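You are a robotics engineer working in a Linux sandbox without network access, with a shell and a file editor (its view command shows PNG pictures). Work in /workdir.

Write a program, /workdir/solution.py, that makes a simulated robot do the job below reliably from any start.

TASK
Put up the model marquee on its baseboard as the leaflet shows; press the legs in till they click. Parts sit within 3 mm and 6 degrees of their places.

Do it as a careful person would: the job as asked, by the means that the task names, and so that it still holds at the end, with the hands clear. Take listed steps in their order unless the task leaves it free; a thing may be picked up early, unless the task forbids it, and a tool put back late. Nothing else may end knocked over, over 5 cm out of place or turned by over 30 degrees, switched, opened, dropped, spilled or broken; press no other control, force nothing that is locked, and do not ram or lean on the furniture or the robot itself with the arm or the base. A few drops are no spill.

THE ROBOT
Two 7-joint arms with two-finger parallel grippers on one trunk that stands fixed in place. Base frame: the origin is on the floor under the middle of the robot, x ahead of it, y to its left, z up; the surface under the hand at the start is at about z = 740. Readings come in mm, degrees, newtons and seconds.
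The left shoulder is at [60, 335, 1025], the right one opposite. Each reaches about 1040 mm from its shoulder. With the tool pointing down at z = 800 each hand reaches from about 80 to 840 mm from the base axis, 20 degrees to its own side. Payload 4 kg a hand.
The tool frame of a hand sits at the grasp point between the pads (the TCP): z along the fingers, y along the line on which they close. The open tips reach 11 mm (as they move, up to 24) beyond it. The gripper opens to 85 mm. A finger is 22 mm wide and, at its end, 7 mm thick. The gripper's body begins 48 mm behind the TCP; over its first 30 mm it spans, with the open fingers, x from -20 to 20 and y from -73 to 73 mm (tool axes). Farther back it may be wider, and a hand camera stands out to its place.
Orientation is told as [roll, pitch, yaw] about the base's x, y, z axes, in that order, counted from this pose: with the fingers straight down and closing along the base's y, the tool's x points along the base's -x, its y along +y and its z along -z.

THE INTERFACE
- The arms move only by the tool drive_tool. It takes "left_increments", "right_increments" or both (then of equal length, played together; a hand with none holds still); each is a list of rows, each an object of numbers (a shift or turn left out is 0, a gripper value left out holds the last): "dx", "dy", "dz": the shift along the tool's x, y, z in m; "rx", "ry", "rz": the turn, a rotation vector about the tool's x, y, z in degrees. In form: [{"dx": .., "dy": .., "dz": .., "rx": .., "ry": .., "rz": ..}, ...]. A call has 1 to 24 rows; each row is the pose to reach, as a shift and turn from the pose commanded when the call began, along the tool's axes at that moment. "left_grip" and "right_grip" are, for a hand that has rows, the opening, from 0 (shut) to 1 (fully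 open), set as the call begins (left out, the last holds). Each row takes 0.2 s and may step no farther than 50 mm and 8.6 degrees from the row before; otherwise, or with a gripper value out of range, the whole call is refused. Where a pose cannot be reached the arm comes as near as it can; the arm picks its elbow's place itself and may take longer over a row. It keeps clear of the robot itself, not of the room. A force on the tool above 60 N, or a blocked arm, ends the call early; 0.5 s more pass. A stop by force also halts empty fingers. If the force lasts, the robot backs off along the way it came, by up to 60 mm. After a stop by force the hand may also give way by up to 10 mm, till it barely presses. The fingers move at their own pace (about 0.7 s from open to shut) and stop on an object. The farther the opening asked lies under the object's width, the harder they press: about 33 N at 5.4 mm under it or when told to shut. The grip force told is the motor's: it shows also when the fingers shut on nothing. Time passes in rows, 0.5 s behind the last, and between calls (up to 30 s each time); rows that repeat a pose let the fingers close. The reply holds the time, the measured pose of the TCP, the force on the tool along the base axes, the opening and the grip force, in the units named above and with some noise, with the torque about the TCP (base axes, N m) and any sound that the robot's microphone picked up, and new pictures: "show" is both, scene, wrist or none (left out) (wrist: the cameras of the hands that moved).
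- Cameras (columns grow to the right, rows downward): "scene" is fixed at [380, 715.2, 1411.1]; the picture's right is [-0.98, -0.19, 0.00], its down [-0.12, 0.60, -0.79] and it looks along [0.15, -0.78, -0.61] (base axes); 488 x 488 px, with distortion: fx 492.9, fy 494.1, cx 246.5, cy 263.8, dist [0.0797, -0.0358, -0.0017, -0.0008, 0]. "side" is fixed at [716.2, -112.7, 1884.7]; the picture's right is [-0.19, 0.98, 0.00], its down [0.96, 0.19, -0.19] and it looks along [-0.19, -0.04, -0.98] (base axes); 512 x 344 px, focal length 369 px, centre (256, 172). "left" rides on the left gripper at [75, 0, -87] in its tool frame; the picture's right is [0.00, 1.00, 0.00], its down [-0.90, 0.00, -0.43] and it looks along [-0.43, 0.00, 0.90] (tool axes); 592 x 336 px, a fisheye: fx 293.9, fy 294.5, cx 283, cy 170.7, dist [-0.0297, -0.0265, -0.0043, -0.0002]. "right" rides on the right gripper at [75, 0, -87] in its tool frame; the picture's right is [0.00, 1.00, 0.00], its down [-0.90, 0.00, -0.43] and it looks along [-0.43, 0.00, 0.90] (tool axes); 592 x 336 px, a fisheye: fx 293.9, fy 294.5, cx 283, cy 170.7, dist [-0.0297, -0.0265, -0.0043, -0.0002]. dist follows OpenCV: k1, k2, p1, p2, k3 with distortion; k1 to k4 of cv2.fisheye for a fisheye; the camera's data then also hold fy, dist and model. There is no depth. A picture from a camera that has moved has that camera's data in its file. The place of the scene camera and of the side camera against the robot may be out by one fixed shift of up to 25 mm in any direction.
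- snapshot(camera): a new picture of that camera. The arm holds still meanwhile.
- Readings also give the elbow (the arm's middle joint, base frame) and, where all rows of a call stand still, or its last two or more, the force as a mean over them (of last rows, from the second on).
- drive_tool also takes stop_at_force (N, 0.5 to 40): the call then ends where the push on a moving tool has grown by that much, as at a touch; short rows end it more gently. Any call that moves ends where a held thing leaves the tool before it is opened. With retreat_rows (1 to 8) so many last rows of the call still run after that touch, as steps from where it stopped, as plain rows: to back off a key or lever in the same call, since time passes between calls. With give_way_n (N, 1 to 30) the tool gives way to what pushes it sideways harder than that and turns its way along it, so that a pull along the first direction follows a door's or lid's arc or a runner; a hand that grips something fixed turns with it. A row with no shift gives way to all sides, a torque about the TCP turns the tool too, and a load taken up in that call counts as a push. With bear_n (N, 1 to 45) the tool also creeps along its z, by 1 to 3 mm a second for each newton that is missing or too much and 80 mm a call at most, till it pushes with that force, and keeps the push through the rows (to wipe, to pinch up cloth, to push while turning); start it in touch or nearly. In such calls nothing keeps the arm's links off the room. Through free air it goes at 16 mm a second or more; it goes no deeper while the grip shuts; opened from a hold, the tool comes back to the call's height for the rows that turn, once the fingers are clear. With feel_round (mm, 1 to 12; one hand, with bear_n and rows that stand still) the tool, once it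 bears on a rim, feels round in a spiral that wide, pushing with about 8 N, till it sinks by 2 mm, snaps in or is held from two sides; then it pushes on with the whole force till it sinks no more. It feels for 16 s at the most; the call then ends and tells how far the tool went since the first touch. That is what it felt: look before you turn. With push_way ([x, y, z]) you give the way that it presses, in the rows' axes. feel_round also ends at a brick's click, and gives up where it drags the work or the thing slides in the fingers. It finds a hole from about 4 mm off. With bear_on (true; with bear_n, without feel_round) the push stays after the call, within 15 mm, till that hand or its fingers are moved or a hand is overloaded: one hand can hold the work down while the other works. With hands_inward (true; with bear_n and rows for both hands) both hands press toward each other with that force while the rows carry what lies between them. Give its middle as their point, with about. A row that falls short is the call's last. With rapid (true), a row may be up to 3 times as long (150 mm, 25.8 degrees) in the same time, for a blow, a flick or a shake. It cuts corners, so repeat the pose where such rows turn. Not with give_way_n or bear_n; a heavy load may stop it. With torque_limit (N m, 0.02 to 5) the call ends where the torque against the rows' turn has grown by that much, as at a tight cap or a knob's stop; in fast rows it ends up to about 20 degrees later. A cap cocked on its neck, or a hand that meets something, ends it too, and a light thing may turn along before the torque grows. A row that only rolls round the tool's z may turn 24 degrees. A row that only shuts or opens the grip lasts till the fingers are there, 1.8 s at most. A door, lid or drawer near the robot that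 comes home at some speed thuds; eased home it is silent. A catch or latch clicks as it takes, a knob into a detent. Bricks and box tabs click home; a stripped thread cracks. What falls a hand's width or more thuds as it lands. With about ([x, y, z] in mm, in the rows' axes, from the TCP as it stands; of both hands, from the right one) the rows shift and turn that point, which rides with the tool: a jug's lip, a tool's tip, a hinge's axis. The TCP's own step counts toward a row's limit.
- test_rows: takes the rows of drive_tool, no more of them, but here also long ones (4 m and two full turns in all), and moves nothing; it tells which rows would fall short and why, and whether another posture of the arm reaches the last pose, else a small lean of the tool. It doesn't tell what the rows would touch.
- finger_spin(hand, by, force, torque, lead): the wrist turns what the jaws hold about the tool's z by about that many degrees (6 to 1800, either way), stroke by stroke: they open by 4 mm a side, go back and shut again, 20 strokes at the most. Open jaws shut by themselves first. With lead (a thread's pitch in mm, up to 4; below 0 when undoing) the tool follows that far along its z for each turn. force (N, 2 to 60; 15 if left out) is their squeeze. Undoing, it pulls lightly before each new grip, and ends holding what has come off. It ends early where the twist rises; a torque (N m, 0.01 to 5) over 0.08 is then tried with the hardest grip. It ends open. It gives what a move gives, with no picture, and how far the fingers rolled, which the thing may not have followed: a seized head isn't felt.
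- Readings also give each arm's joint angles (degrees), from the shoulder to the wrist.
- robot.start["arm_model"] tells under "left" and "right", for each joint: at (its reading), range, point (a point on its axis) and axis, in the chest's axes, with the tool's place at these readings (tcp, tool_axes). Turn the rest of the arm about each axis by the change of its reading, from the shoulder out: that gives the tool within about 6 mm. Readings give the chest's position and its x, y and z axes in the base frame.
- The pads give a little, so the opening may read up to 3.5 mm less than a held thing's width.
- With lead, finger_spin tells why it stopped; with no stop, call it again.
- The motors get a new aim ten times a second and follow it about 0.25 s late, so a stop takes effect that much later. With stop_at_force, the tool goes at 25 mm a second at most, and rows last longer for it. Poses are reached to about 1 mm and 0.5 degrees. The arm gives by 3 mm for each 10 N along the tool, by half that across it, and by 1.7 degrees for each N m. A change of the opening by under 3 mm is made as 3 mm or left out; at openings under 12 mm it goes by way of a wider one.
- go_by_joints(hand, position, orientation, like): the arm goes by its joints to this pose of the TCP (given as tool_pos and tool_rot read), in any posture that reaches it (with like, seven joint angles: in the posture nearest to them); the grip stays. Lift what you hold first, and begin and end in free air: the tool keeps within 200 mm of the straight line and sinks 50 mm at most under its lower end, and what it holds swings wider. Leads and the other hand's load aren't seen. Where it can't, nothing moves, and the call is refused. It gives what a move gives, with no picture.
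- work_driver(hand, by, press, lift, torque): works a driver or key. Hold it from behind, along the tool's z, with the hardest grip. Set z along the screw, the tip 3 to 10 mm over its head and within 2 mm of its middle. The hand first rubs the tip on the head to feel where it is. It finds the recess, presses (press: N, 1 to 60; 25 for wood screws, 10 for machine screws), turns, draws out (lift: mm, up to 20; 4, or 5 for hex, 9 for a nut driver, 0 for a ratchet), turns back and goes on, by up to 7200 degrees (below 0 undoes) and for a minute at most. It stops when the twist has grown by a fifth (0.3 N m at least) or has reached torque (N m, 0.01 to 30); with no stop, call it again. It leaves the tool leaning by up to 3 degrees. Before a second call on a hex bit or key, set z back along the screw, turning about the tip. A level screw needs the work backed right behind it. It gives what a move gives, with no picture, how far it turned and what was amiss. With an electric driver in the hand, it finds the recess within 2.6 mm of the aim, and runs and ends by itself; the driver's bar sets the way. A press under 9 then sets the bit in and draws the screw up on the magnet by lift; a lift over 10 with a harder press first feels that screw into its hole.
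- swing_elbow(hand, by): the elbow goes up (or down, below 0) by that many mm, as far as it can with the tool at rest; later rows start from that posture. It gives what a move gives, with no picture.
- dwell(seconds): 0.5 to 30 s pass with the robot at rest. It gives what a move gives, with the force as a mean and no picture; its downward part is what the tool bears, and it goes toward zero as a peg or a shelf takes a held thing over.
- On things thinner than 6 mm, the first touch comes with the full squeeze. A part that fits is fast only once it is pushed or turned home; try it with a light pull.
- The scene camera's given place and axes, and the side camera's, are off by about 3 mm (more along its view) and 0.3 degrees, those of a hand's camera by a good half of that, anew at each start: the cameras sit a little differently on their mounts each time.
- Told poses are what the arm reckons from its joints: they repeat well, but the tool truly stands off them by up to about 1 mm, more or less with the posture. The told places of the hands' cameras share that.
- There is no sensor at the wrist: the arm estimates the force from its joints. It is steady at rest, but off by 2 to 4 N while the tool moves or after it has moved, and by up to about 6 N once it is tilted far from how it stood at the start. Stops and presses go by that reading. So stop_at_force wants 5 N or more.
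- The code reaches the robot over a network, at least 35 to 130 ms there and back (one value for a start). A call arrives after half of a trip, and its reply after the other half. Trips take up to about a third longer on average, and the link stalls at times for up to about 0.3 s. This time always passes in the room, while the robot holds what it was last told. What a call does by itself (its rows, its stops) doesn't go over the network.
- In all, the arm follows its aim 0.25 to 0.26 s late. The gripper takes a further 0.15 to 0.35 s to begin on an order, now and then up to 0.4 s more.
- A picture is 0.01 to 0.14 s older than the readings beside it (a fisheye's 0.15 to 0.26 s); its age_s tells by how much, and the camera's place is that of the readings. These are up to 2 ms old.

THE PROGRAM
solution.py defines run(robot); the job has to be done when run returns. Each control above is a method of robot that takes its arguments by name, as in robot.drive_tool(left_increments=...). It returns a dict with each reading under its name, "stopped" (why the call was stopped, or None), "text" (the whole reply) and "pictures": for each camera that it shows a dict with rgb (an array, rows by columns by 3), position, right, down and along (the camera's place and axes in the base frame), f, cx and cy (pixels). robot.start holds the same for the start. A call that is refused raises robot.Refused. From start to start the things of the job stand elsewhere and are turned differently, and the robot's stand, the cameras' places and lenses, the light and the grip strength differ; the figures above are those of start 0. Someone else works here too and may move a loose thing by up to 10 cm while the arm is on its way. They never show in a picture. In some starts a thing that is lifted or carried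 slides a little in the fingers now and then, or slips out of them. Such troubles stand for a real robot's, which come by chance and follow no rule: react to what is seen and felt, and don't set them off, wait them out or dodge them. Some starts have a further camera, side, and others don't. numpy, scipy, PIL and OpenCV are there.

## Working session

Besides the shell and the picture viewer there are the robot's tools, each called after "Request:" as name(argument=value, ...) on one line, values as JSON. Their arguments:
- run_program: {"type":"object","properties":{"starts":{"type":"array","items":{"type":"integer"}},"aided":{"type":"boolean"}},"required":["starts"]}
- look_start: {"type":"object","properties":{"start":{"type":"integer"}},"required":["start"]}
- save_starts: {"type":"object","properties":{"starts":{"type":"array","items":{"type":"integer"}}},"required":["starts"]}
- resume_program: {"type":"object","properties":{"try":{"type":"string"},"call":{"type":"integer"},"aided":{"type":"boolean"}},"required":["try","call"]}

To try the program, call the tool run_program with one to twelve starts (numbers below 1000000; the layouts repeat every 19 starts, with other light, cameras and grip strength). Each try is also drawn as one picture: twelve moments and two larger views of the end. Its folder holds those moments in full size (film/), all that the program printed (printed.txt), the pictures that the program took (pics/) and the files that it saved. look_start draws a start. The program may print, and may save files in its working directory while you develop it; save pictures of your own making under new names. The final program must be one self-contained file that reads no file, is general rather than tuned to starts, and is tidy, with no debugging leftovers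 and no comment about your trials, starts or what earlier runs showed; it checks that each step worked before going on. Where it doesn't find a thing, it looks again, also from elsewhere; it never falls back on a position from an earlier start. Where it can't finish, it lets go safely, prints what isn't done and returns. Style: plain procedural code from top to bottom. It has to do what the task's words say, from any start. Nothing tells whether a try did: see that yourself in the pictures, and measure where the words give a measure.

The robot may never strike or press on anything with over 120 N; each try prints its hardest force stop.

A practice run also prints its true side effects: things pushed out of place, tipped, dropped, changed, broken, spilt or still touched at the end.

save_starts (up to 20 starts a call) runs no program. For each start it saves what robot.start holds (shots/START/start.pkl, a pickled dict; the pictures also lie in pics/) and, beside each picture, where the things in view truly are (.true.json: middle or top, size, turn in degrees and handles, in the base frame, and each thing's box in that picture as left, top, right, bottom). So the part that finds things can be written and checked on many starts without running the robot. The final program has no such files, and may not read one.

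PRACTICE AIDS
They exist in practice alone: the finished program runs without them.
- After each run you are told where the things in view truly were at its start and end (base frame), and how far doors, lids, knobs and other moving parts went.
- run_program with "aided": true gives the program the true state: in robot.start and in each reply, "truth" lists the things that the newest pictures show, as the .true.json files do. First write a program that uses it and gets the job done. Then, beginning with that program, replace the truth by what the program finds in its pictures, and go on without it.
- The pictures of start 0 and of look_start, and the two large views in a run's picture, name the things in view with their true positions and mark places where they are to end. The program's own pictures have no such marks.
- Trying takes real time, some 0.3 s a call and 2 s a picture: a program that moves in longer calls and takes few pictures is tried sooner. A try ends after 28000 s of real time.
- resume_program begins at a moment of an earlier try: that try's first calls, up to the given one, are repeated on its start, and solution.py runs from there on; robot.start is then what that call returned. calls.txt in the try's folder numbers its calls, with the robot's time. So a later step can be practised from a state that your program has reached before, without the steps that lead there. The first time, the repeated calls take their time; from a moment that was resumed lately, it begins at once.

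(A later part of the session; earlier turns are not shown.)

```bash
cd /workdir; cat dev/st.py; python3 dev/st.py '010_*'; for s in 11 19 21 22 23 24 25 27; do echo "== $s"; grep -E "TROUBLE|hunt|gone|detour" runs/010_start$s/dbg.txt; done
```

```text
import sys,glob,re,numpy as np
np.set_printoptions(precision=2,suppress=True,linewidth=200)
S={}
for f in sorted(glob.glob(f'/workdir/runs/{sys.argv[1]}/dbg.txt')):
    st=f.split('start')[1].split('/')[0]
    if st in sys.argv[2:]: continue
    kind=None
    for l in open(f):
        w=l.split()
        if len(w)<2: continue
        if w[1]=='=====': kind=w[3]; head=' '.join(w[2:]); continue
        if not kind: continue
        nums=[float(x) for x in re.findall(r'-?\d+\.?\d*',l.split('stopped')[0].split(']',1)[1])]
        S.setdefault((w[1],kind,len(nums)),[]).append(nums)
        if w[1]=='short' and nums[0]>3.5: print(st,head,l.strip())
        if w[1]=='pressed' and ('snap' not in l or nums[0]>16): print(st,head,l.strip())
for k in sorted(S):
    a=np.array(S[k])
    if k[2]: print(k[:2],len(a),'mean',a.mean(0),'sd',a.std(0),'min0',a[:,0].min())
11 0 leg left direct 0 [ 0. 0. 92.] 27 0.0 95 [45] pressed 18 -7.7 [-5.8  0.9 17.2] True
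11 1 leg left direct 10 [ 1.74 0. 91.85] 27 0.2 123 [58] short 3.7 [-1.5  0.   6.9] None
11 1 leg left direct 10 [ 1.74 0. 91.85] 27 0.2 123 [59] pressed 18 -8.1 [-3.8  0.1 15. ] True
11 2 leg right direct 0 [ 0. 0. 92.] 27 0.0 146 [76] pressed 18 -8.2 [-2.1 -0.8 16.7] True
11 3 leg right direct 0 [ 0. 0. 92.] 27 0.0 177 [90] pressed 18 -8.7 [-2.4 -2.  17.1] True
11 4 leg right direct 0 [ 0. 0. 92.] 27 0.0 200 [104] pressed 18 -9.8 [-2.6 -1.5 18.2] True
11 5 leg right direct 0 [ 0. 0. 92.] 27 0.0 221 [118] pressed 18 -10.8 [-2.2 -1.5 16.6] True
19 0 leg left direct 20 [ 3.42 0. 91.4 ] 27 0.6 117 [45] pressed 18 -4.6 [-4.6  1.  15.3] False
19 0 leg left direct 20 [ 3.42 0. 91.4 ] 27 0.6 117 [46] pressed 25 -12.2 [-5.3  1.9 15.6] True
19 1 leg left direct 20 [ 3.42 0. 91.4 ] 27 0.6 156 [60] pressed 18 -0.7 [-3.4  2.8 17.3] False
19 1 leg left direct 20 [ 3.42 0. 91.4 ] 27 0.6 156 [61] pressed 25 -9.7 [-1.7  2.1 15.1] True
19 2 leg right direct 10 [ 1.74 0. 91.85] 27 0.2 186 [75] short 3.7 [-1.  -0.2  6.2] None
19 2 leg right direct 10 [ 1.74 0. 91.85] 27 0.2 186 [76] pressed 18 -5.2 [-1.  -0.4 14.1] True
19 3 leg right direct 10 [ 1.74 0. 91.85] 27 0.2 212 [90] pressed 18 -5.7 [-2.2 -1.9 16. ] True
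19 4 leg right direct 10 [ 1.74 0. 91.85] 27 0.2 233 [104] pressed 18 -8.4 [-1.8 -3.4 14.7] True
19 5 leg right direct 10 [ 1.74 0. 91.85] 27 0.2 252 [117] short 4.0 [1.  1.2 0.8] stopped in row 11
19 5 leg right direct 10 [ 1.74 0. 91.85] 27 0.2 252 [118] pressed 18 -7.3 [-4.1 -1.  17.8] True
19 12 finial left direct 10 [ 1.74 0. 32.55] 32 0.2 487 [237] short 3.9 [-1.3  1.1  6.2] None
21 0 leg left direct 0 [ 0. 0. 92.] 27 0.0 94 [45] pressed 18 -5.1 [-2.9  1.2 18.3] True
21 1 leg left direct 10 [ 1.74 0. 91.85] 27 0.2 120 [59] pressed 18 -3.2 [-3.7  1.7 20.5] True
21 2 leg right direct 0 [ 0. 0. 92.] 27 0.0 144 [76] pressed 18 -6.2 [-4.8 -1.6 19.6] True
21 3 leg right direct 0 [ 0. 0. 92.] 27 0.0 171 [90] pressed 18 -6.0 [-2.4 -3.9 19.1] True
21 4 leg right direct 0 [ 0. 0. 92.] 27 0.0 192 [104] pressed 18 -9.9 [-2.1 -3.3 15.7] True
21 5 leg right direct 0 [ 0. 0. 92.] 27 0.0 212 [118] pressed 18 -9.2 [-3.4 -3.7 21.2] True
22 0 leg left direct 10 [ 1.74 0. 91.85] 27 0.2 113 [45] pressed 18 -1.5 [-4.8  1.8 21.8] True
22 1 leg right direct 10 [ 1.74 0. 91.85] 27 0.2 145 [60] short 3.8 [-2.6 -1.8  6. ] None
22 1 leg right direct 10 [ 1.74 0. 91.85] 27 0.2 145 [61] pressed 18 -0.5 [-5.5 -3.  22.6] True
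22 2 leg right direct 10 [ 1.74 0. 91.85] 27 0.2 173 [75] pressed 18 -2.5 [-5.2 -3.  22.8] True
22 3 leg right direct 10 [ 1.74 0. 91.85] 27 0.2 198 [89] pressed 18 -0.6 [-7.5 -7.2 25.1] True
22 4 leg right direct 10 [ 1.74 0. 91.85] 27 0.2 221 [103] pressed 18 -7.5 [-2.5 -3.6 18.9] True
22 5 leg left direct 10 [ 1.74 0. 91.85] 27 0.2 243 [118] pressed 18 -2.4 [-2.2  3.8 22.3] True
23 0 leg right direct 20 [ 3.42 0. 91.4 ] 27 0.6 122 [45] short 16.4 [-1.4 -1.5  1.2] stopped in row 8
23 0 leg right direct 20 [ 3.42 0. 91.4 ] 27 0.6 122 [47] pressed 18 -0.7 [-6.4 -3.7 17.4] False
23 0 leg right direct 20 [ 3.42 0. 91.4 ] 27 0.6 122 [48] pressed 25 -0.9 [-10.2  -5.7  24.8] False
23 0 leg right direct 20 [ 3.42 0. 91.4 ] 27 0.6 122 [57] pressed 18 -1.2 [-2.8 -3.2 16.2] True
23 1 leg right direct 20 [ 3.42 0. 91.4 ] 27 0.6 172 [71] pressed 18 0.2 [-5.2 -3.8 23.2] True
23 2 leg right direct 10 [ 1.74 0. 91.85] 27 0.2 199 [85] pressed 18 0.4 [-5.1 -0.9 22.6] True
23 3 leg right direct 0 [ 0. 0. 92.] 27 0.0 223 [99] pressed 18 -2.3 [-5.4 -4.7 22.5] True
23 4 leg right direct 0 [ 0. 0. 92.] 27 0.0 243 [113] pressed 18 -3.5 [-5.5 -2.4 22.7] True
23 5 leg right direct 0 [ 0. 0. 92.] 27 0.0 263 [127] pressed 18 -5.0 [-6.8 -0.9 23.9] True
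23 15 bay right direct 30 [ 6.75 0. 86.69] 31 1.7 602 [305] short 3.9 [-1.2 -1.1  7.5] None
24 0 leg left direct 0 [ 0. 0. 92.] 27 0.0 98 [45] pressed 18 -4.3 [-4.5  0.6 20.1] True
24 1 leg left direct 10 [ 1.74 0. 91.85] 27 0.2 125 [59] pressed 18 -0.2 [-4.7  3.3 22.5] True
24 2 leg right direct 0 [ 0. 0. 92.] 27 0.0 151 [74] short 4.3 [-0.9 -0.3 -0.7] stopped in row 11
24 2 leg right direct 0 [ 0. 0. 92.] 27 0.0 151 [75] pressed 18 -4.4 [-5.1 -2.5 18.2] True
24 3 leg right direct 10 [-1.74 0. 91.85] 27 0.2 177 [89] pressed 18 -0.5 [-5.2 -4.9 25.3] True
24 4 leg left direct 0 [ 0. 0. 92.] 27 0.0 201 [105] pressed 18 -6.0 [-2.3  3.2 19.5] True
24 5 leg left direct 10 [ 1.74 0. 91.85] 27 0.2 223 [118] short 4.3 [ 0.1 -0.2  0.6] stopped in row 12
24 5 leg left direct 10 [ 1.74 0. 91.85] 27 0.2 223 [119] pressed 18 0.6 [-4.2  6.8 28.7] True
25 0 leg left direct 0 [ 0. 0. 92.] 27 0.0 98 [45] pressed 18 -7.0 [-3.4  1.7 15.9] True
25 1 leg right direct 0 [ 0. 0. 92.] 27 0.0 124 [62] pressed 18 -6.1 [-3.7 -2.4 17.2] True
25 2 leg right direct 0 [ 0. 0. 92.] 27 0.0 153 [76] pressed 18 -6.0 [-4.8 -0.9 19. ] True
25 3 leg right direct 0 [ 0. 0. 92.] 27 0.0 174 [90] pressed 18 -7.8 [-2.  -2.2 19.4] True
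25 4 leg right direct 0 [ 0. 0. 92.] 27 0.0 196 [104] pressed 18 -8.4 [-3.  -1.1 20.2] True
25 5 leg right direct 10 [ 1.74 0. 91.85] 27 0.2 216 [118] pressed 18 -7.5 [-4.5 -2.  21.8] True
27 0 leg left direct 20 [ 3.42 0. 91.4 ] 27 0.6 109 [45] pressed 18 -0.7 [-5.7  1.1 20.8] True
27 1 leg right direct 20 [ 3.42 0. 91.4 ] 27 0.6 147 [61] pressed 18 -0.8 [-4.9 -0.1 21.3] True
27 2 leg right direct 20 [ 3.42 0. 91.4 ] 27 0.6 179 [75] pressed 18 -0.4 [-7.5  0.1 19.8] True
27 3 leg left direct 0 [ 0. 0. 92.] 27 0.0 202 [89] short 4.4 [0.8 1.  0.9] stopped in row 11
27 3 leg left direct 0 [ 0. 0. 92.] 27 0.0 202 [90] pressed 18 -4.9 [-5.5  3.3 20.4] True
27 4 leg left direct 10 [ 1.74 0. 91.85] 27 0.2 225 [104] pressed 18 -0.3 [-4.6  3.3 22.2] True
27 5 leg right direct 20 [ 3.42 0. 91.4 ] 27 0.6 246 [119] short 17.6 [-0.8  1.5  3.4] stopped in row 6
27 5 leg right direct 20 [ 3.42 0. 91.4 ] 27 0.6 246 [120] short 17.5 [-0.8  2.6  1.4] stopped in row 6
27 5 leg right direct 20 [ 3.42 0. 91.4 ] 27 0.6 246 [125] short 17.1 [-2.2  2.6  3.7] stopped in row 5
27 5 leg right direct 20 [ 3.42 0. 91.4 ] 27 0.6 246 [126] short 17.1 [-1.9  3.7  1.9] stopped in row 6
27 5 leg right direct 20 [ 3.42 0. 91.4 ] 27 0.6 246 [131] short 21.0 [-0.3  1.6  2.6] stopped in row 4
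27 5 leg right direct 20 [ 3.42 0. 91.4 ] 27 0.6 246 [132] short 20.9 [0.6 0.5 2.5] stopped in row 6
27 5 leg right direct 20 [ 3.42 0. 91.4 ] 27 0.6 246 [137] short 6.1 [-2.2  1.5  3.9] stopped in row 12
27 5 leg right direct 20 [ 3.42 0. 91.4 ] 27 0.6 246 [138] short 5.9 [-4.5  0.5 13.4] None
27 5 leg right direct 20 [ 3.42 0. 91.4 ] 27 0.6 246 [139] pressed 18 -2.2 [-7.3 -0.5 27. ] True
27 8 truss left direct 10 [-1.74 0. 61.85] 29 0.2 351 [181] short 16.5 [-0.4 -0.9  0.1] stopped in row 6
27 8 truss left direct 10 [-1.74 0. 61.85] 29 0.2 351 [182] short 3.9 [-4.3 -1.1  7. ] None
27 12 finial left direct 10 [ 1.74 0. 32.55] 32 0.2 516 [264] short 4.6 [ 0.1 -1.1  1.4] stopped in row 9
27 15 bay left direct 30 [ 6.75 0. 86.69] 31 1.7 686 [356] short 6.0 [ 0.2 -0.9 -0.1] stopped in row 21
27 15 bay left direct 30 [ 6.75 0. 86.69] 31 1.7 686 [357] short 6.0 [-1.  -0.4  7.3] None
27 15 bay left direct 30 [ 6.75 0. 86.69] 31 1.7 686 [362] short 5.9 [-0.7 -1.3  1. ] stopped in row 21
27 16 bay right direct 30 [ 6.75 0. 86.69] 31 1.7 726 [379] short 5.0 [-0.9  1.3  8.5] None
('close', 'bay') 21 mean [ 0.69 -0.14  0.16 -0.    0.04  0.03 -0.07] sd [0.03 0.26 0.36 0.13 0.24 0.04 0.44] min0 0.65
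('close', 'finial') 24 mean [ 0.45 -0.27  0.03  0.01  0.   -0.   -0.  ] sd [0.07 0.42 0.22 0.11 0.01 0.   0.01] min0 0.32
('close', 'leg') 49 mean [ 0.45 -0.14  0.06 -0.02  0.   -0.   -0.  ] sd [0.07 0.25 0.24 0.06 0.02 0.   0.  ] min0 0.25
('close', 'rail') 25 mean [ 0.67 -0.12 -0.01 -0.01  0.    0.01  0.01] sd [0.07 0.27 0.21 0.1  0.01 0.02 0.04] min0 0.43
('close', 'truss') 24 mean [ 0.62 -0.06  0.09  0.01  0.01  0.   -0.02] sd [0.03 0.26 0.25 0.1  0.04 0.02 0.08] min0 0.56
('hunt', 'bay') 6 mean [   0.38  668.36 -333.57  802.55    0.      0.      1.    666.92 -323.1   769.08] sd [  0.03  41.02 169.56  46.69   0.     0.     0.    52.   171.19  47.71] min0 0.34
('hunt', 'rail') 1 mean [  0.34 363.39   9.97 760.89   0.     0.     1.   364.4   11.37 744.98] sd [0. 0. 0. 0. 0. 0. 0. 0. 0. 0.] min0 0.34
('load', 'bay') 20 mean [ 0.61  0.67  0.01 -1.67  0.06 14.04] sd [0.14 0.04 0.36 2.75 0.17 0.14] min0 0.05
('load', 'finial') 24 mean [ 0.41  0.48 -0.56  0.9  -2.07 14.98] sd [0.07 0.05 1.05 1.65 2.91 0.22] min0 0.24
('load', 'leg') 54 mean [ 0.4   0.39  0.87 -2.37  0.44  9.86] sd [0.07 0.08 1.48 4.78 4.08 0.18] min0 0.21
('load', 'rail') 24 mean [ 0.65  0.69 -0.02 -0.07  0.6  12.92] sd [0.13 0.07 0.32 0.54 0.82 0.09] min0 0.27
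('load', 'truss') 24 mean [ 0.53  0.57 -0.05 -0.79 -0.19 12.  ] sd [0.11 0.06 0.5  1.74 0.79 0.19] min0 0.3
('locate', 'bay') 41 mean [ 0.56  0.73  0.68  0.39 -0.18 -0.11  0.02  0.01  0.07] sd [0.11 0.2  0.26 0.74 1.13 0.71 0.07 0.08 0.74] min0 0.07
('locate', 'finial') 48 mean [ 0.44  0.88  0.81  0.05 -0.16 -0.11 -0.   -0.    0.06] sd [0.07 0.12 0.17 0.96 0.99 0.33 0.09 0.07 0.99] min0 0.28
('locate', 'leg') 100 mean [ 0.59  0.78  0.54  0.01 -0.01 -0.02 -0.01  0.01 -0.03] sd [0.08 0.15 0.17 0.64 0.46 0.46 0.08 0.07 0.19] min0 0.44
('locate', 'rail') 49 mean [ 0.49  0.79  0.74  0.04 -0.    0.   -0.01 -0.02  0.01] sd [0.07 0.1  0.12 0.65 0.38 0.42 0.07 0.12 0.09] min0 0.37
('locate', 'truss') 48 mean [ 0.57  0.83  0.83 -0.14  0.11  0.01 -0.01  0.01  0.01] sd [0.08 0.12 0.09 0.5  0.54 0.51 0.08 0.1  0.08] min0 0.4
('pressed', 'leg') 52 mean [18.4  -4.65 -4.24 -0.83 19.75] sd [1.63 3.48 1.81 2.76 3.35] min0 18.0
('seated1', 'bay') 18 mean [1.   0.61 0.91 1.49] sd [0.   0.03 0.04 1.38] min0 1.0
('seated1', 'finial') 24 mean [1.   0.4  0.84 0.62] sd [0.   0.08 0.06 0.3 ] min0 1.0
('seated1', 'rail') 24 mean [1.   0.67 0.94 0.93] sd [0.   0.04 0.03 0.35] min0 1.0
('seated1', 'truss') 24 mean [1.   0.57 0.78 0.85] sd [0.   0.05 0.07 0.39] min0 1.0
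('seated4', 'bay') 40 mean [4.   0.47 0.73 0.73] sd [0.   0.07 0.15 0.38] min0 4.0
('seated4', 'finial') 24 mean [4.   0.42 0.73 0.75] sd [0.   0.05 0.12 0.4 ] min0 4.0
('seated4', 'rail') 24 mean [4.   0.58 0.91 0.73] sd [0.   0.06 0.04 0.19] min0 4.0
('seated4', 'truss') 24 mean [4.   0.46 0.83 0.66] sd [0.   0.03 0.07 0.33] min0 4.0
('short', 'bay') 20 mean [ 2.83 -0.33 -0.44  3.92] sd [1.59 0.8  1.   2.18] min0 1.0
('short', 'finial') 24 mean [ 1.69 -0.23 -0.15  3.44] sd [0.92 1.32 0.97 1.73] min0 0.3
('short', 'leg') 56 mean [ 5.04 -0.67 -0.09  4.33] sd [5.08 1.25 1.31 2.27] min0 1.7
('short', 'rail') 24 mean [ 1.83 -0.02 -0.39  3.65] sd [0.53 0.83 1.11 1.04] min0 1.0
('short', 'truss') 25 mean [ 2.73 -0.18  0.21  3.19] sd [2.86 1.24 1.08 1.31] min0 1.4
('width', 'bay') 21 mean [14.18] sd [0.32] min0 13.9
('width', 'finial') 24 mean [14.98] sd [0.22] min0 14.7
('width', 'leg') 49 mean [9.77] sd [0.56] min0 6.1
('width', 'rail') 25 mean [12.99] sd [0.15] min0 12.8
('width', 'truss') 24 mean [12.06] sd [0.21] min0 11.8
== 11
== 19
[186] TROUBLE the right hand did not get where it was sent (it fell short)
[284] TROUBLE the bay slipped out of the fingers
[292] hunt bay 0.34 [ 624.22 -329.83  781.9 ] [0. 0. 1.] [ 654.61 -251.72  740.7 ]
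[301] hunt bay 0.4 [ 624.57 -330.04  781.34] [0. 0. 1.] [ 624.22 -329.83  781.9 ]
[307] TROUBLE the bay slipped out of the fingers
[316] hunt bay 0.4 [ 722.67 -498.01  781.52] [-0.  0.  1.] [ 740.28 -487.44  740.7 ]
[322] TROUBLE the bay slipped out of the fingers
[331] hunt bay 0.41 [ 721.3  -495.76  781.6 ] [ 0. -0.  1.] [ 722.24 -497.38  740.7 ]
== 21
== 22
== 23
[287] TROUBLE the bay is not where it was
[295] hunt bay 0.39 [ 646.6  -358.45  781.99] [-0.  0.  1.] [ 590.75 -380.78  740.18]
== 24
[209] TROUBLE the rail slipped out of the fingers
[218] hunt rail 0.34 [363.39   9.97 760.89] [0. 0. 1.] [364.4   11.37 744.98]
== 25
== 27
[331] hunt bay 0.35 [670.8   10.69 906.95] [-0.  0.  1.] [669.43   8.55 870.28]
```

```bash
cd /workdir; sed -n '/===== 15/,$p' runs/010_start19/dbg.txt | cut -c1-200 | head -60; grep -E "^(18[0-9]|27[6-9]|28[0-5]|30[2-8]|31[7-9]|32[0-3]|33[2-9]) " runs/010_start19/log.txt | cut -c1-330
```

```text
[276] ===== 15 bay right direct 30 [ 6.75  0.   86.69] 31 1.7 585
[278] locate bay 0.6 0.86 0.86 [ 2.09 -0.7  -1.36 -0.06 -0.02 -0.46]
[281] close 0.69 [-0.03 -0.17 -0.01  0.08  0.   -0.02]
[282] width 14.4
[284] TROUBLE the bay slipped out of the fingers
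[292] hunt bay 0.34 [ 624.22 -329.83  781.9 ] [0. 0. 1.] [ 654.61 -251.72  740.7 ]
[301] hunt bay 0.4 [ 624.57 -330.04  781.34] [0. 0. 1.] [ 624.22 -329.83  781.9 ]
[301] ===== 15 bay right direct 30 [ 6.75  0.   86.69] 31 1.7 631
[303] locate bay 0.58 0.87 0.87 [ 0.34 -0.02 -0.33  0.04 -0.   -0.04]
[305] close 0.66 [-0.24  0.19 -0.03  0.02 -0.04 -0.  ]
[306] width 14.7
[307] TROUBLE the bay slipped out of the fingers
[316] hunt bay 0.4 [ 722.67 -498.01  781.52] [-0.  0.  1.] [ 740.28 -487.44  740.7 ]
[316] ===== 15 bay right direct 30 [ 6.75  0.   86.69] 31 1.7 657
[318] locate bay 0.59 0.87 0.87 [ 0.44 -0.21 -0.52  0.08  0.02 -0.02]
[320] close 0.67 [-0.1   0.65 -0.01  0.04  0.03  0.01]
[321] width 14.7
[322] TROUBLE the bay slipped out of the fingers
[331] hunt bay 0.41 [ 721.3  -495.76  781.6 ] [ 0. -0.  1.] [ 722.24 -497.38  740.7 ]
[331] ===== 15 bay right direct 30 [ 6.75  0.   86.69] 31 1.7 684
[333] locate bay 0.61 0.87 0.87 [ 0.37  0.05 -0.49  0.08  0.02 -0.  ]
[335] close 0.66 [-0.24  0.44 -0.08 -0.06  0.   -0.01]
[336] width 14.7
[339] locate board 0.59 0.36 0.37 [ 0.52  0.79 -0.39  0.02 -0.02 -0.03]
[339] load 0.05 0.64 [  0.34 -12.59   0.53] 14.1
[341] short 1.0 [ 0.4 -0.8  2.6] None
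[344] seated1 bay 0.58 0.86 1.9
[344] ===== 16 bay right direct 20 [ 5.81  0.   90.97] 31 1.2 707
[346] locate bay 0.58 0.93 0.93 [ 0.6  -0.26 -0.38  0.13 -0.05  0.16]
[348] close 0.68 [-0.25  0.01  0.   -0.06  0.03 -0.01]
[349] width 14.1
[352] locate board 0.53 0.6 0.37 [-0.22  1.06 -1.12  0.16  0.03 -0.07]
[352] load 0.6 0.59 [ 0.47 -0.63  0.16] 14.1
[354] short 2.6 [ 1.  -1.6  4.9] None
[357] seated1 bay 0.54 0.92 0.7
[365] seated4 finial 0.41 0.68 1.0
[365] seated4 finial 0.39 0.71 0.7
[365] seated4 finial 0.29 0.49 0.7
[365] seated4 bay 0.53 0.9 0.7
[365] seated4 bay 0.52 0.91 0.7
181 t=401.9 follow<insert r n=5 [729.6, -73.0, 928.0] [0.2, -39.9, 89.6] F=[-0.1, 1.5, -0.2] w=12.9 J=[  2  61  -9  42 -33  75 -88] 
182 t=405.5 lower<insert r n=15 [729.5, -72.2, 901.8] [0.1, -40.0, 89.8] F=[-0.5, -0.4, 4.7] w=12.9 J=[  2  62  -9  44 -33  72 -86] 
183 t=406.7 set_fingers<release r n=1 [729.5, -72.4, 899.7] [0.1, -40.0, 89.8] F=[1.1, -0.8, 1.9] w=22.8 J=[  2  62  -9  44 -33  72 -86] 
184 t=408.8 follow<withdraw r n=8 [729.2, -72.7, 954.4] [0.1, -40.0, 89.8] F=[0.6, -0.8, -0.1] w=22.8 J=[  2  60  -9  40 -33  78 -90] 
186 t=412.6 follow<travel r n=14 [691.7, -66.0, 961.3] [-0.3, -34.2, 114.2] F=[0.1, 0.5, 1.2] w=22.8 J=[  8  74  -6   2 -29 110 -85] ['right hand out of reach, approached as far as the arm can: row 5 (row 5: joint 4 at its end (1 is at the shoulder); short by 17.0 mm and 5.0 degrees)']
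187 t=419.8 follow<travel r n=11 [458.7, -110.0, 890.4] [0.2, -0.2, 84.9] F=[1.1, -0.2, -1.7] w=22.8 J=[ 67  42  64 100 -41  66 -86] 
189 t=425.4 lower<grip r n=24 [458.9, -109.6, 777.3] [0.2, -0.1, 84.9] F=[1.3, -0.1, 0.5] w=22.8 J=[ 62  51  53 105 -53  52 -78] 
277 t=623.6 follow<travel r n=14 [653.5, -274.1, 890.3] [0.4, 30.4, -103.5] F=[0.5, 0.6, 0.8] w=31.2 J=[-30  52 -40  76   1  54  80] 
279 t=625.0 follow<grip r n=3 [652.1, -275.8, 885.8] [0.0, 30.2, -104.2] F=[1.3, -0.4, 0.5] w=31.2 J=[-30  52 -40  76   1  54  80] 
280 t=628.1 lower<grip r n=13 [652.6, -276.1, 826.1] [-0.1, 30.2, -104.2] F=[0.8, 0.1, 0.9] w=31.2 J=[-30  57 -39  79   2  47  82] 
282 t=629.6 set_fingers<grip r n=1 [652.8, -275.8, 828.2] [0.1, 30.2, -104.1] F=[0.6, 0.1, 4.4] w=14.4 J=[-30  56 -39  79   2  47  82] 
283 t=631.4 follow<withdraw r n=6 [652.3, -275.7, 866.6] [0.0, 30.2, -104.2] F=[0.9, -0.9, -2.4] w=14.4 J=[-30  53 -40  77   1  51  80] 
284 t=632.7 follow<travel r n=15 [652.7, -258.5, 1005.8] [0.4, 30.1, -103.3] F=[0.9, 0.8, -0.1] w=0.0 J=[-28  44 -42  67  -1  68  75] ['stopped in row 4 (right hand): the held thing left the tool; the commanded pose is now the measured one']
285 t=638.2 follow<travel r n=20 [579.8, -261.8, 879.6] [0.1, -10.1, 8.0] F=[1.3, -0.3, 0.5] w=85.2 J=[-23  43 -51  95  44  52 145] 
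302 t=681.9 follow<travel r n=10 [733.7, -488.2, 890.5] [0.3, 30.2, -167.4] F=[3.1, -0.7, -0.5] w=31.2 J=[-33  46 -23  78   2  32  31] 
304 t=685.4 lower<grip r n=14 [734.1, -488.7, 825.5] [0.3, 30.1, -167.4] F=[2.7, 0.7, -0.8] w=31.2 J=[-32  52 -22  81   2  24  33] 
306 t=686.9 set_fingers<grip r n=1 [733.8, -488.4, 828.1] [0.3, 30.2, -167.4] F=[1.5, 0.6, 0.5] w=14.7 J=[-32  52 -22  81   2  24  32] 
307 t=688.4 follow<withdraw r n=6 [734.1, -488.6, 866.9] [0.3, 30.2, -167.4] F=[2.8, -0.5, -1.7] w=0.0 J=[-32  48 -23  80   2  28  32] ['stopped in row 6 (right hand): the held thing left the tool; the commanded pose is now the measured one']
308 t=692.5 follow<travel r n=13 [698.2, -478.8, 874.2] [0.1, 8.3, -83.0] F=[1.7, 0.6, -1.0] w=85.2 J=[-27  63 -35  40  23  84 103] 
317 t=715.7 follow<travel r n=8 [715.9, -497.8, 890.3] [0.1, 30.0, -179.2] F=[2.1, 1.0, -2.7] w=30.9 J=[-29  42 -18  85   5  26  16] 
319 t=719.2 lower<grip r n=14 [715.2, -498.1, 825.8] [0.1, 30.0, -179.2] F=[2.8, 0.5, -1.2] w=30.9 J=[-28  48 -16  88   6  17  16] 
321 t=720.5 set_fingers<grip r n=1 [715.5, -497.9, 828.1] [0.2, 30.1, -179.2] F=[1.7, 0.6, 0.7] w=14.7 J=[-28  48 -16  88   6  17  16] 
322 t=721.8 follow<withdraw r n=6 [715.3, -497.4, 866.3] [0.1, 30.0, -179.2] F=[2.4, 2.0, -2.4] w=0.0 J=[-29  44 -17  86   5  22  16] ['stopped in row 5 (right hand): the held thing left the tool; the commanded pose is now the measured one']
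323 t=726.3 follow<travel r n=14 [677.8, -487.7, 874.1] [0.2, 7.2, -85.6] F=[1.1, 0.1, 0.2] w=85.2 J=[-31  60 -39  49  26  80  98] 
332 t=750.2 follow<travel r n=9 [715.0, -496.2, 890.9] [-0.1, 29.7, -175.7] F=[2.5, 0.4, -1.1] w=30.9 J=[-36  45 -28  84  17  28  11] 
334 t=753.7 lower<grip r n=14 [714.4, -496.2, 826.2] [-0.1, 29.7, -175.7] F=[3.4, 0.5, -2.2] w=30.9 J=[-34  50 -25  87  18  20  10] 
336 t=755.2 set_fingers<grip r n=1 [714.5, -496.7, 828.0] [0.0, 30.0, -175.7] F=[2.3, 1.6, 0.1] w=14.7 J=[-34  50 -25  87  18  19  10] 
337 t=757.0 follow<withdraw r n=6 [714.5, -495.9, 866.1] [0.0, 29.9, -175.7] F=[1.6, 0.5, -3.8] w=14.7 J=[-35  46 -27  85  17  24  11] 
338 t=762.5 follow<travel r n=24 [654.3, 25.8, 1011.6] [-0.3, 29.6, -90.2] F=[-0.3, 0.2, -0.5] w=14.1 J=[  2  57 -57  44  21  76  54] 
```

```bash
cd /workdir; sed -n '/===== 5 /,/===== 6/p;/===== 8 /,/===== 9/p;/===== 15/,$p' runs/010_start27/dbg.txt | cut -c1-200; grep -E "^(31[2-9]|32[0-3]|33[2-9]|34[0-9]|35[0-9]|36[0-5]) " runs/010_start27/log.txt | cut -c1-230
```

```text
[107] ===== 5 leg right direct 20 [ 3.42  0.   91.4 ] 27 0.6 246
[111] locate leg rack 0.56 0.82 0.35 [-0.73  0.55 -0.07  0.04  0.08 -0.31]
[113] close 0.25 [ 0.15  0.11  0.06  0.   -0.01  0.  ]
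[114] width 9.9
[117] locate board 0.59 0.63 0.71 [ 1.41  0.27  0.39  0.09  0.1  -0.01]
[117] load 0.33 0.38 [ 2.    0.28 -0.1 ] 9.9
[119] short 17.6 [-0.8  1.5  3.4] stopped in row 6 
[120] short 17.5 [-0.8  2.6  1.4] stopped in row 6 
[121] load 0.37 0.44 [ 0.98  3.23 -1.17] 9.9
[123] locate board 0.6 0.62 0.69 [ 0.05 -0.09  0.09  0.04  0.01 -0.  ]
[123] load 0.28 0.39 [ 1.92  0.07 -0.71] 9.9
[125] short 17.1 [-2.2  2.6  3.7] stopped in row 5 
[126] short 17.1 [-1.9  3.7  1.9] stopped in row 6 
[127] load 0.29 0.45 [ 1.01  3.29 -1.42] 9.9
[129] locate board 0.6 0.62 0.7 [-0.02 -0.2  -0.34 -0.02  0.01 -0.  ]
[129] load 0.41 0.41 [-1.38  4.19 -0.28] 9.9
[131] short 21.0 [-0.3  1.6  2.6] stopped in row 4 
[132] short 20.9 [0.6 0.5 2.5] stopped in row 6 
[133] load 0.4 0.4 [ 1.76 -7.86  0.35] 9.9
[135] locate board 0.6 0.63 0.71 [-0.07 -0.18  0.12 -0.03  0.    0.  ]
[135] load 0.33 0.38 [-1.04  3.21 -1.03] 9.9
[137] short 6.1 [-2.2  1.5  3.9] stopped in row 12
[138] short 5.9 [-4.5  0.5 13.4] None
[139] pressed 18 -2.2 [-7.3 -0.5 27. ] True
[142] ===== 6 truss right direct 30 [-6.75  0.   63.69] 29 1.7 298
[170] ===== 8 truss left direct 10 [-1.74  0.   61.85] 29 0.2 351
[172] locate truss rack 0.71 0.98 0.93 [-0.45  0.21 -0.69 -0.01 -0.04  0.15]
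[174] close 0.57 [-0.42  0.02  0.02  0.03  0.01  0.02]
[175] width 11.9
[178] locate board 0.49 0.8 0.77 [-0.19  0.49 -0.88  0.    0.21 -0.05]
[178] load 0.32 0.44 [ 0.75 -0.89 -2.99] 11.9
[181] short 16.5 [-0.4 -0.9  0.1] stopped in row 6 
[182] short 3.9 [-4.3 -1.1  7. ] None
[185] seated1 truss 0.56 0.81 0.9
[197] seated4 truss 0.47 0.73 0.9
[197] seated4 truss 0.44 0.88 0.4
[197] seated4 truss 0.5 0.79 0.7
[197] ===== 9 rail left direct 40 [-47.37   0.    26.23] 23 5.6 409
[306] ===== 15 bay right direct 40 [10.93  0.   88.02] 31 3.2 612
[308] locate bay 0.62 0.81 0.81 [ 0.78 -0.03  0.11 -0.    0.03 -0.07]
[310] close 0.7 [-0.18  0.2  -0.14 -0.08  0.08  0.06]
[311] width 13.9
[314] locate board 0.44 0.36 0.36 [-0.1  -0.38  0.06 -0.    0.    3.02]
[314] load 0.64 0.66 [-1.   -0.99  0.34] 13.9
[316] short 2.5 [-0.8  2.2  5.8] None
[319] seated1 bay 0.56 0.81 6.6
[331] hunt bay 0.35 [670.8   10.69 906.95] [-0.  0.  1.] [669.43   8.55 870.28]
[331] ===== 15 bay left direct 30 [ 8.5   0.   89.72] 31 2.0 661
[333] locate board 0.28 0.83 0.87 [-0.63 -0.78 -1.09  0.01 -0.08 -2.23]
[336] close 0.66 [ 0.06  1.26  0.09  1.05  0.03 -1.99]
[338] width 13.9
[341] locate board 0.5 0.55 0.57 [ 0.85  0.84 -0.92 -0.12 -0.1  -0.64]
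[341] load 0.7 0.7 [ 0.06 -0.19  0.  ] 13.9
[343] short 2.4 [-0.6  0.   3.6] None
[346] seated1 bay 0.62 0.88 2.8
[346] ===== 15 bay left direct 30 [ 6.75  0.   86.69] 31 1.7 686
[348] locate board 0.42 0.82 0.86 [ 0.38  0.58 -0.4   0.01 -0.   -0.38]
[350] close 0.68 [ 0.06 -0.32  0.08 -0.27  0.06  0.39]
[351] width 14.3
[354] locate board 0.53 0.55 0.57 [-0.48 -0.52  0.04 -0.04  0.03  0.42]
[354] load 0.59 0.71 [ 0.35 -3.03  0.1 ] 14.3
[356] short 6.0 [ 0.2 -0.9 -0.1] stopped in row 21
[357] short 6.0 [-1.  -0.4  7.3] None
[358] load 0.58 0.69 [ 0.44 -3.2   0.2 ] 14.3
[360] locate board 0.48 0.55 0.57 [ 0.03 -0.31  0.21 -0.01  0.02 -0.13]
[360] load 0.59 0.71 [ 0.37 -3.07  0.16] 14.3
[362] short 5.9 [-0.7 -1.3  1. ] stopped in row 21
[365] seated1 bay 0.56 0.88 0.8
[365] ===== 16 bay right direct 30 [ 6.75  0.   86.69] 31 1.7 726
[369] locate bay 0.6 0.84 0.84 [0.34 0.8  0.99 0.05 0.07 0.11]
[371] close 0.67 [-0.95 -0.07 -0.43 -0.09  0.03  0.01]
[372] width 15.0
[377] locate board 0.48 0.57 0.35 [0.95 0.31 0.5  0.15 0.04 0.17]
[377] load 0.57 0.64 [-0.79 -2.68  0.22] 13.9
[379] short 5.0 [-0.9  1.3  8.5] None
[382] seated1 bay 0.62 0.87 1.3
[391] seated4 finial 0.51 0.61 0.3
[391] seated4 finial 0.38 0.61 0.5
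[391] seated4 finial 0.45 0.53 1.5
[391] seated4 bay 0.54 0.89 0.7
[391] seated4 bay 0.53 0.88 1.1
312 t=686.6 follow<withdraw r n=6 [634.7, -296.4, 868.4] [0.0, 39.7, -90.2] F=[-3.9, 1.3, 0.2] w=13.9 J=[-38  63 -51  70   5  65  95] 
313 t=690.4 follow<travel r n=16 [675.4, -1.1, 1013.8] [-0.1, 39.9, -78.9] F=[-0.3, 1.2, 0.9] w=13.9 J=[  1  63 -50  32   5  85  76] 
315 t=692.3 follow<insert r n=5 [672.6, -1.6, 993.1] [0.0, 39.9, -75.7] F=[-1.3, 1.2, 0.8] w=13.9 J=[  1  65 -50  32   5  86  80] 
316 t=697.0 lower<insert r n=21 [672.8, -2.0, 954.5] [0.1, 40.0, -75.8] F=[-0.8, 2.2, 5.8] w=13.9 J=[ -1  66 -50  38   5  80  81] 
317 t=698.2 set_fingers<release r n=1 [672.2, -2.1, 951.9] [0.1, 40.0, -75.9] F=[-1.6, 1.3, 2.6] w=30.9 J=[ -1  66 -50  38   5  80  82] 
318 t=700.1 follow<withdraw r n=7 [671.7, -1.9, 1006.7] [0.1, 40.0, -75.9] F=[-2.0, 1.7, 1.9] w=30.9 J=[  2  64 -50  30   4  87  79] 
320 t=705.2 follow<travel r n=21 [428.8, -559.4, 1050.7] [0.1, -0.1, -135.1] F=[-0.1, 4.9, 1.0] w=30.9 J=[-55  21 -33  84  12  79  66] 
321 t=706.3 follow<travel r n=3 [429.8, -559.8, 1049.7] [0.1, -0.1, -135.1] F=[-1.6, 3.9, 1.5] w=30.9 J=[-55  21 -33  84  12  79  66] 
322 t=710.4 follow<travel l n=17 [480.8, 340.4, 1079.8] [0.1, 0.1, 45.0] F=[1.6, 0.3, 0.1] w=32.3 J=[-28  19 -38  82  12  84 125] 
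323 t=711.9 take_turn<look_at l n=0 [479.8, 340.4, 1079.8] [0.2, 0.2, 45.0] F=[0.3, -1.4, -0.6] w=32.3 J=[-38  23 -55  81  19  86 118] 
332 t=738.5 follow<travel l n=13 [669.1, 19.1, 1015.0] [0.2, 30.1, 102.0] F=[0.0, -0.7, 0.0] w=30.9 J=[ -3  51 -49  54  14  66  48] 
334 t=740.0 follow<grip l n=3 [670.6, 20.4, 1014.0] [0.1, 30.1, 99.6] F=[-0.1, -0.3, -0.3] w=30.9 J=[ -3  52 -50  52  14  68  51] 
335 t=743.1 lower<grip l n=13 [670.8, 20.6, 953.9] [0.1, 30.1, 99.6] F=[0.3, -1.3, 0.9] w=30.9 J=[ -4  55 -49  59  15  60  52] 
337 t=744.0 lower<grip l n=1 [670.1, 20.4, 953.2] [0.2, 30.1, 101.9] F=[-0.5, -0.6, -0.9] w=30.9 J=[ -4  54 -48  61  15  58  50] 
338 t=745.2 set_fingers<grip l n=1 [670.0, 20.1, 953.6] [0.2, 30.1, 101.9] F=[-0.3, -0.6, -0.5] w=13.9 J=[ -4  54 -48  61  15  58  50] 
339 t=746.9 follow<withdraw l n=6 [669.3, 19.8, 994.1] [0.2, 30.1, 101.8] F=[0.0, -0.6, -1.4] w=13.9 J=[ -4  52 -49  57  14  63  49] 
340 t=748.7 follow<travel l n=5 [667.5, 17.7, 1014.7] [0.1, 29.8, 104.5] F=[0.4, -0.1, -1.7] w=13.9 J=[ -3  50 -49  56  15  64  45] 
342 t=750.6 follow<insert l n=5 [668.9, 16.6, 992.9] [0.0, 29.7, 104.0] F=[0.5, 0.8, -0.5] w=13.9 J=[ -3  51 -49  58  15  62  46] 
343 t=755.4 lower<insert l n=21 [669.8, 16.5, 954.1] [0.0, 29.8, 103.9] F=[-0.6, 0.0, 3.6] w=13.9 J=[ -4  53 -48  62  16  56  46] 
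344 t=756.6 set_fingers<release l n=1 [669.2, 16.5, 951.8] [0.0, 29.8, 103.9] F=[-1.0, -0.7, 0.4] w=31.3 J=[ -4  53 -48  63  16  56  46] 
345 t=758.5 follow<withdraw l n=7 [669.5, 16.9, 1006.8] [0.0, 29.8, 103.9] F=[0.3, -1.1, -0.3] w=31.3 J=[ -3  51 -49  56  15  64  46] 
347 t=760.4 follow<travel l n=5 [669.5, 15.3, 1011.5] [0.0, 29.8, 103.9] F=[-0.4, -1.1, -1.1] w=31.3 J=[ -3  50 -48  56  14  64  46] 
349 t=763.8 lower<grip l n=13 [671.1, 14.9, 950.3] [0.3, 30.2, 103.5] F=[-0.2, -0.1, 0.3] w=31.3 J=[ -4  54 -48  62  15  56  48] 
351 t=765.3 set_fingers<grip l n=1 [671.1, 14.6, 953.5] [0.1, 30.3, 103.4] F=[-0.4, -0.6, 2.3] w=14.3 J=[ -4  54 -48  62  15  56  48] 
352 t=767.1 follow<withdraw l n=6 [671.0, 15.2, 991.2] [0.3, 30.2, 103.5] F=[0.1, -0.6, -2.1] w=13.9 J=[ -3  52 -48  58  14  62  47] 
353 t=768.7 follow<travel l n=5 [671.1, 16.5, 1009.0] [0.1, 30.2, 101.7] F=[0.8, 0.1, -1.2] w=14.3 J=[ -3  52 -49  54  14  66  49] 
355 t=770.8 follow<insert l n=5 [670.2, 16.6, 988.6] [0.2, 30.2, 102.2] F=[0.6, -0.3, -0.7] w=14.3 J=[ -4  52 -50  57  15  62  48] 
356 t=775.9 lower<insert l n=21 [671.0, 16.3, 953.6] [0.1, 30.2, 102.1] F=[0.2, -0.9, -0.1] w=14.3 J=[ -4  54 -49  61  16  58  49] ["stopped in row 21 (left hand): the force on the tool changed by as much as was asked; the command
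357 t=777.1 lower<insert l n=3 [671.1, 16.0, 953.6] [-0.1, 30.3, 102.0] F=[-1.0, -0.4, 7.3] w=14.3 J=[ -4  54 -49  61  16  57  49] 
359 t=780.0 follow<insert l n=10 [670.1, 16.3, 1009.2] [0.2, 30.2, 102.1] F=[0.0, -1.0, -2.2] w=14.3 J=[ -3  51 -49  55  14  65  48] 
361 t=782.1 follow<insert l n=5 [670.0, 16.3, 988.6] [0.2, 30.2, 102.1] F=[1.3, -1.2, -1.3] w=14.3 J=[ -4  52 -49  57  14  62  48] 
362 t=787.0 lower<insert l n=21 [670.4, 15.9, 953.7] [0.2, 30.2, 102.1] F=[-0.7, -1.3, 1.0] w=13.9 J=[ -4  54 -48  61  15  58  49] ["stopped in row 21 (left hand): the force on the tool changed by as much as was asked; the command
363 t=788.2 set_fingers<release l n=1 [670.4, 15.9, 953.7] [0.2, 30.2, 102.1] F=[-0.5, -1.6, 0.4] w=31.3 J=[ -4  54 -48  61  15  58  49] 
364 t=790.4 follow<withdraw l n=8 [670.6, 16.3, 1008.5] [0.1, 30.2, 102.1] F=[0.4, -0.2, 0.1] w=31.3 J=[ -3  51 -48  55  14  65  48] 
```

```bash
cd /workdir; cat dev/lib.py; cat dev/k3.py; cat dev/p1.py; ls runs/010_start27 | tr '\n' ' ' | cut -c1-1500
```

```text
import glob,pickle,sys,json,os,time
for _f in sorted(glob.glob('/workdir/src/*.py')): exec(compile(open(_f).read(),_f,'exec'))
from PIL import Image
np.set_printoptions(precision=2,suppress=True,linewidth=200)
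state.update(mount={h:np.eye(4) for h in HANDS},things=[],table=Thing('table',table_shape([(200,-700),(200,700),(1000,700),(1000,-700)]),shift(0,0,740)),lost=[],mishaps=[],aim=dict.fromkeys(HANDS),load=dict.fromkeys(HANDS),shoulder={h:np.array([60,335*SIDE[h],1025.]) for h in HANDS})
def T(kind,pose): return Thing(kind,SHAPES[kind],pose)
def tool_from(r,h): return shift(*r[h+'_tool_pos'])@turn('xyz',r[h+'_tool_rot'])@FINGERS_DOWN
def load(f):
    d=pickle.load(open(f,'rb')); h='left' if '_left' in os.path.basename(f) else 'right'
    tool=tool_from(d['last'],h); v=view_of(d['pic'],h,tool,[Thing('hand',gripper_shape(round(d['last'][h+'_gripper_width'])),tool)]); v['tool']=tool; v['raw']=d['pic']['rgb']; v['last']=d['last']; v['name']=os.path.basename(f); v['extra']=d; v['dir']=os.path.dirname(f)
    return v
def loads(pat): return [load(f) for f in sorted(glob.glob('/workdir/runs/'+pat))]
def overlay(v,bodies,sc=3,others=(),crop=True,pad=15):
    im=cv2.resize(np.ascontiguousarray(v['raw']),None,fx=sc,fy=sc,interpolation=cv2.INTER_CUBIC)
    allp=[]
    for b in bodies:
        _,px,_=seen_edges(v,[b]); allp.append(px)
        for p in px: cv2.circle(im,tuple(np.round(((p+.5)*sc-.5)*16).astype(int)),12,(255,0,255),-1,cv2.LINE_AA,4)
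    allp=np.vstack(allp)
    if crop and len(allp):
        lo=np.maximum(allp.min(0)-pad,0)*sc; hi=(allp.max(0)+pad)*sc
        im=im[int(lo[1]):int(hi[1]),int(lo[0]):int(hi[0])]
    return im
def sheet(ims,W=1500,f='/workdir/tmp/m.png'):
    x=y=h=0; pos=[]
    for i in ims:
        if x+i.shape[1]>W and x: x=0;y+=h;h=0
        pos.append((x,y)); x+=i.shape[1]+2; h=max(h,i.shape[0]+2)
    M=Image.new('RGB',(max(p[0]+i.shape[1] for p,i in zip(pos,ims)),y+h))
    for p,i in zip(pos,ims): M.paste(Image.fromarray(i),p)
    M.save(f)
def rectify(v,T,xs,ys,sc=6,grid=10):
    X,Y=np.meshgrid(np.arange(xs[0],xs[1],1/sc),np.arange(ys[1],ys[0],-1/sc))
    px=project(v,carry_points(T,np.stack([X,Y,0*X],-1)))
    im=cv2.remap(v['raw'],px.astype(np.float32),None,cv2.INTER_CUBIC)
    if grid:
      for x in range(int(np.ceil(xs[0]/grid))*grid,xs[1],grid):
        for y in range(int(np.ceil(ys[0]/grid))*grid,ys[1],grid):
            cv2.drawMarker(im,(int((x-xs[0])*sc),int((ys[1]-y)*sc)),(255,0,255) if x and y else (0,0,255),cv2.MARKER_CROSS,5)
    return im
NOM=shift(75,0,-87.7)@turn('y',-25.5)@turn('z',90)
def truth(s):
    th={}
    for f in glob.glob(f'/workdir/shots/{s%19}/pics/*.true.json'):
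        for t in json.load(open(f))['things']: th[(t['name'],tuple(t['centre']))]=t
    out={}
    for t in th.values():
        k={'model baseboard':'board','roof truss':'truss','roof rail':'rail','ball finial':'finial','striped roof bay':'bay','marquee leg':'leg'}[t['name']]
        out.setdefault(k,[]).append(upright(*t['centre'][:2],t['foot_top_z'][0],t['yaw']+90*(k=='truss')))
    for k in('truss','rail'):
        out[k+' rack']=[upright(*np.mean([p[:2,3] for p in out[k]],0),740,yaw_of(out[k][0]))]
    P=np.array([p[:2,3] for p in out['leg']]); D=np.linalg.norm(P[:,None]-P,axis=2); i,j=np.unravel_index(D.argmax(),D.shape)
    out['leg rack']=[upright(*(P[i]+P[j])/2,740,yaw_of(out['leg'][0]))]
    return out
def restore(v):
    d=v['extra']; state['mount']={h:m.copy() for h,m in d['mount'].items()}; state['table'].pose=shift(0,0,d['table'])
    if os.path.exists(v['dir']+'/palettes.pk'): state['palettes']=pickle.load(open(v['dir']+'/palettes.pk','rb'))
    if len(d.get('outline',())): state['table'].shape=table_shape(d['outline'])
    state['things']=[T(b['kind'],b['pose']) for b in d['world']]
    for t,b in zip(state['things'],d['world']):
        t.seat=b['seat']; t.on=things_of(b['on'])[0] if b['on'] else None
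    state['readings']=d['last']
_load=load
def load(f):
    v=_load(f); L=v['extra'].get('load')
    if L: v['screens'].append(T(L[0],v['tool']@L[1]))
    return v
def label(im,t):
    im=np.ascontiguousarray(im); cv2.putText(im,str(t),(3,13),cv2.FONT_HERSHEY_SIMPLEX,0.45,(255,255,0),1,cv2.LINE_AA); return im
NAMES={'model baseboard':'board','roof truss':'truss','roof rail':'rail','ball finial':'finial','striped roof bay':'bay','marquee leg':'leg'}
MID={'leg':54,'truss':42,'rail':5,'finial':15,'bay':40,'board':17}
def true_near(d,kind,pose):
    c=carry_points(pose,[0,0,MID[kind]]); L=[t for t in (d['truth'] or []) if NAMES.get(t['name'])==kind]
    if not L: return None,None
    t=min(L,key=lambda t:np.linalg.norm(np.array(t['centre'])-c)); return t,np.array(t['centre'])-c

def dbg(*a): print(*a)
# offline hunt on saved examine sets: k3.py run kind first last
from lib import *
def sets(run):
    F=sorted(glob.glob(f'/workdir/runs/{run}/s*_look_at-examine.pkl')); N=[int(os.path.basename(f)[1:5]) for f in F]
    ends=sorted({int(l[1:l.index(']')]) for l in open(f'/workdir/runs/{run}/dbg.txt') if ' hunt ' in l or 'seated4' in l or 'seated3' in l})
    return {e:F[max(0,N.index(e)-3):N.index(e)+1] for e in ends if e in N}
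if __name__=='__main__':
  run=sys.argv[1]; ims=[]
  for e,F in sets(run).items():
    if not int(sys.argv[3])<=e<=int(sys.argv[4]): continue
    V=[load(f) for f in F]; restore(V[-1]); c=np.mean([carry_points(v['tool'],[-60,0,150]) for v in V],0)
    for kind in sys.argv[2].split(','):
        t0=time.time(); L=[B for B in V[-1]['extra']['lost'] if B[0][0]==kind]
        b=T(kind,L[0][0][1] if L else shift(*c)); m,p=hunt([b],V,c); b.pose=p
        print(e,kind,round(time.time()-t0),c.round(),round(m,2),middle_of(b).round(),p[:3,2],round(presence([b],V),2),np.array([r[0] for r in state['hunted'][1:]]),flush=True)
        if m>0.06: ims+=[label(overlay(v,[b],2),e) for v in V]
  if ims: sheet(ims)
# offline planner check on the true layouts
from lib import *
def setup(s):
    TT=truth(s); state['things']=[]; state['load']=dict.fromkeys(HANDS); rd={}
    for h in HANDS:
        t=hand_pose(h,430,SIDE[h]*560,1050,135)
        rd.update({h+'_tool_pos':t[:3,3],h+'_tool_rot':[0,0,SIDE[h]*135],h+'_gripper_width':85,h+'_joint angles':posture_for(h,t)})
    state['readings']=rd
    b=TT['board'][0]
    if b[0,1]<0: b=b@turn('z',180)
    board=T('board',b); state['things']+=[board,T('leaflet',upright(b[0,3]+160,b[1,3],740,-90))]
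    for k in CONTENTS:
        r=T(k,TT[k][0]); state['things'].append(r)
        state['things']+=[Thing(CONTENTS[k][0],SHAPES[CONTENTS[k][0]],r.pose@shift(*p),r) for p in CONTENTS[k][1]]
    for k in('bay','finial'): state['things']+=[T(k,p) for p in TT[k]]
    return board
if __name__=='__main__':
  for s in range(19)[int(sys.argv[1])::2]:
    board=setup(s); out=[]; t0=time.time()
    for seat,(kind,place) in enumerate(SEATS):
        parts=[p for p in things_of(kind) if p.seat is None]
        parts.sort(key=lambda part: gap_between(part.pose, board.pose)[0])
        if not parts: out.append('none'); continue
        plan=plan_for(parts,[board.pose@place],'building')
        if plan:
            hand,part,grasp,st,en=plan
            out.append(f"{kind[0]}{hand[0].upper()}{np.degrees(np.arcsin(grasp.pose[2,0])):.0f}/{grasp.cost-(np.degrees(np.arcsin(grasp.pose[2,0]))/25)**2:.1f}")
            state['readings'][hand+'_tool_pos']=[500,0,1000]; state['readings'][OTHER[hand]+'_tool_pos']=parking_of(OTHER[hand])[:3,3]
        else: out.append(kind+'FAIL'); part=parts[0]
        part.pose,part.on,part.seat=board.pose@place,board,seat
    print(s,round(time.time()-t0),' '.join(out),flush=True)
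calls.txt dbg.txt film film.png log.txt palettes.pk pics printed.txt s0005_left_look_over_table-take_stock.pkl s0007_left_look_over_table-take_stock.pkl s0010_right_look_over_table-take_stock.pkl s0012_right_look_over_table-take_stock.pkl s0014_right_look_at-take_stock.pkl s0016_right_look_at-take_stock.pkl s0018_right_look_at-take_stock.pkl s0020_right_look_at-take_stock.pkl s0022_right_look_at-take_stock.pkl s0026_left_look_at-take_stock.pkl s0028_left_look_at-take_stock.pkl s0030_left_look_at-take_stock.pkl s0032_left_look_at-take_stock.pkl s0034_left_look_at-take_stock.pkl s0036_left_grip-pick.pkl s0038_left_grip-pick.pkl s0042_left_insert-build_in.pkl s0052_right_grip-pick.pkl s0054_right_grip-pick.pkl s0058_right_insert-build_in.pkl s0066_right_grip-pick.pkl s0068_right_grip-pick.pkl s0072_right_insert-build_in.pkl s0081_left_grip-pick.pkl s0083_left_grip-pick.pkl s0087_left_insert-build_in.pkl s0095_left_grip-pick.pkl s0097_left_grip-pick.pkl s0101_left_insert-build_in.pkl s0111_right_grip-pick.pkl s0113_right_grip-pick.pkl s0117_right_insert-build_in.pkl s0121_right_insert-build_in.pkl s0123_right_insert-build_in.pkl s0127_right_insert-build_in.pkl s0129_right_insert-build_in.pkl s0133_right_insert-build_in.pkl s0135_right_insert-build_in.pkl s0144_right_grip-pick.pkl s0146_right_grip-pick.pkl s0150_right_insert-build_in.pkl s0155_right_build_in-advance.pkl s0158_left_grip-pick.pkl s0160_left_grip-pick.pkl s0165_left_insert-build_in.pkl s0170_left_build_in-advance.pkl
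```

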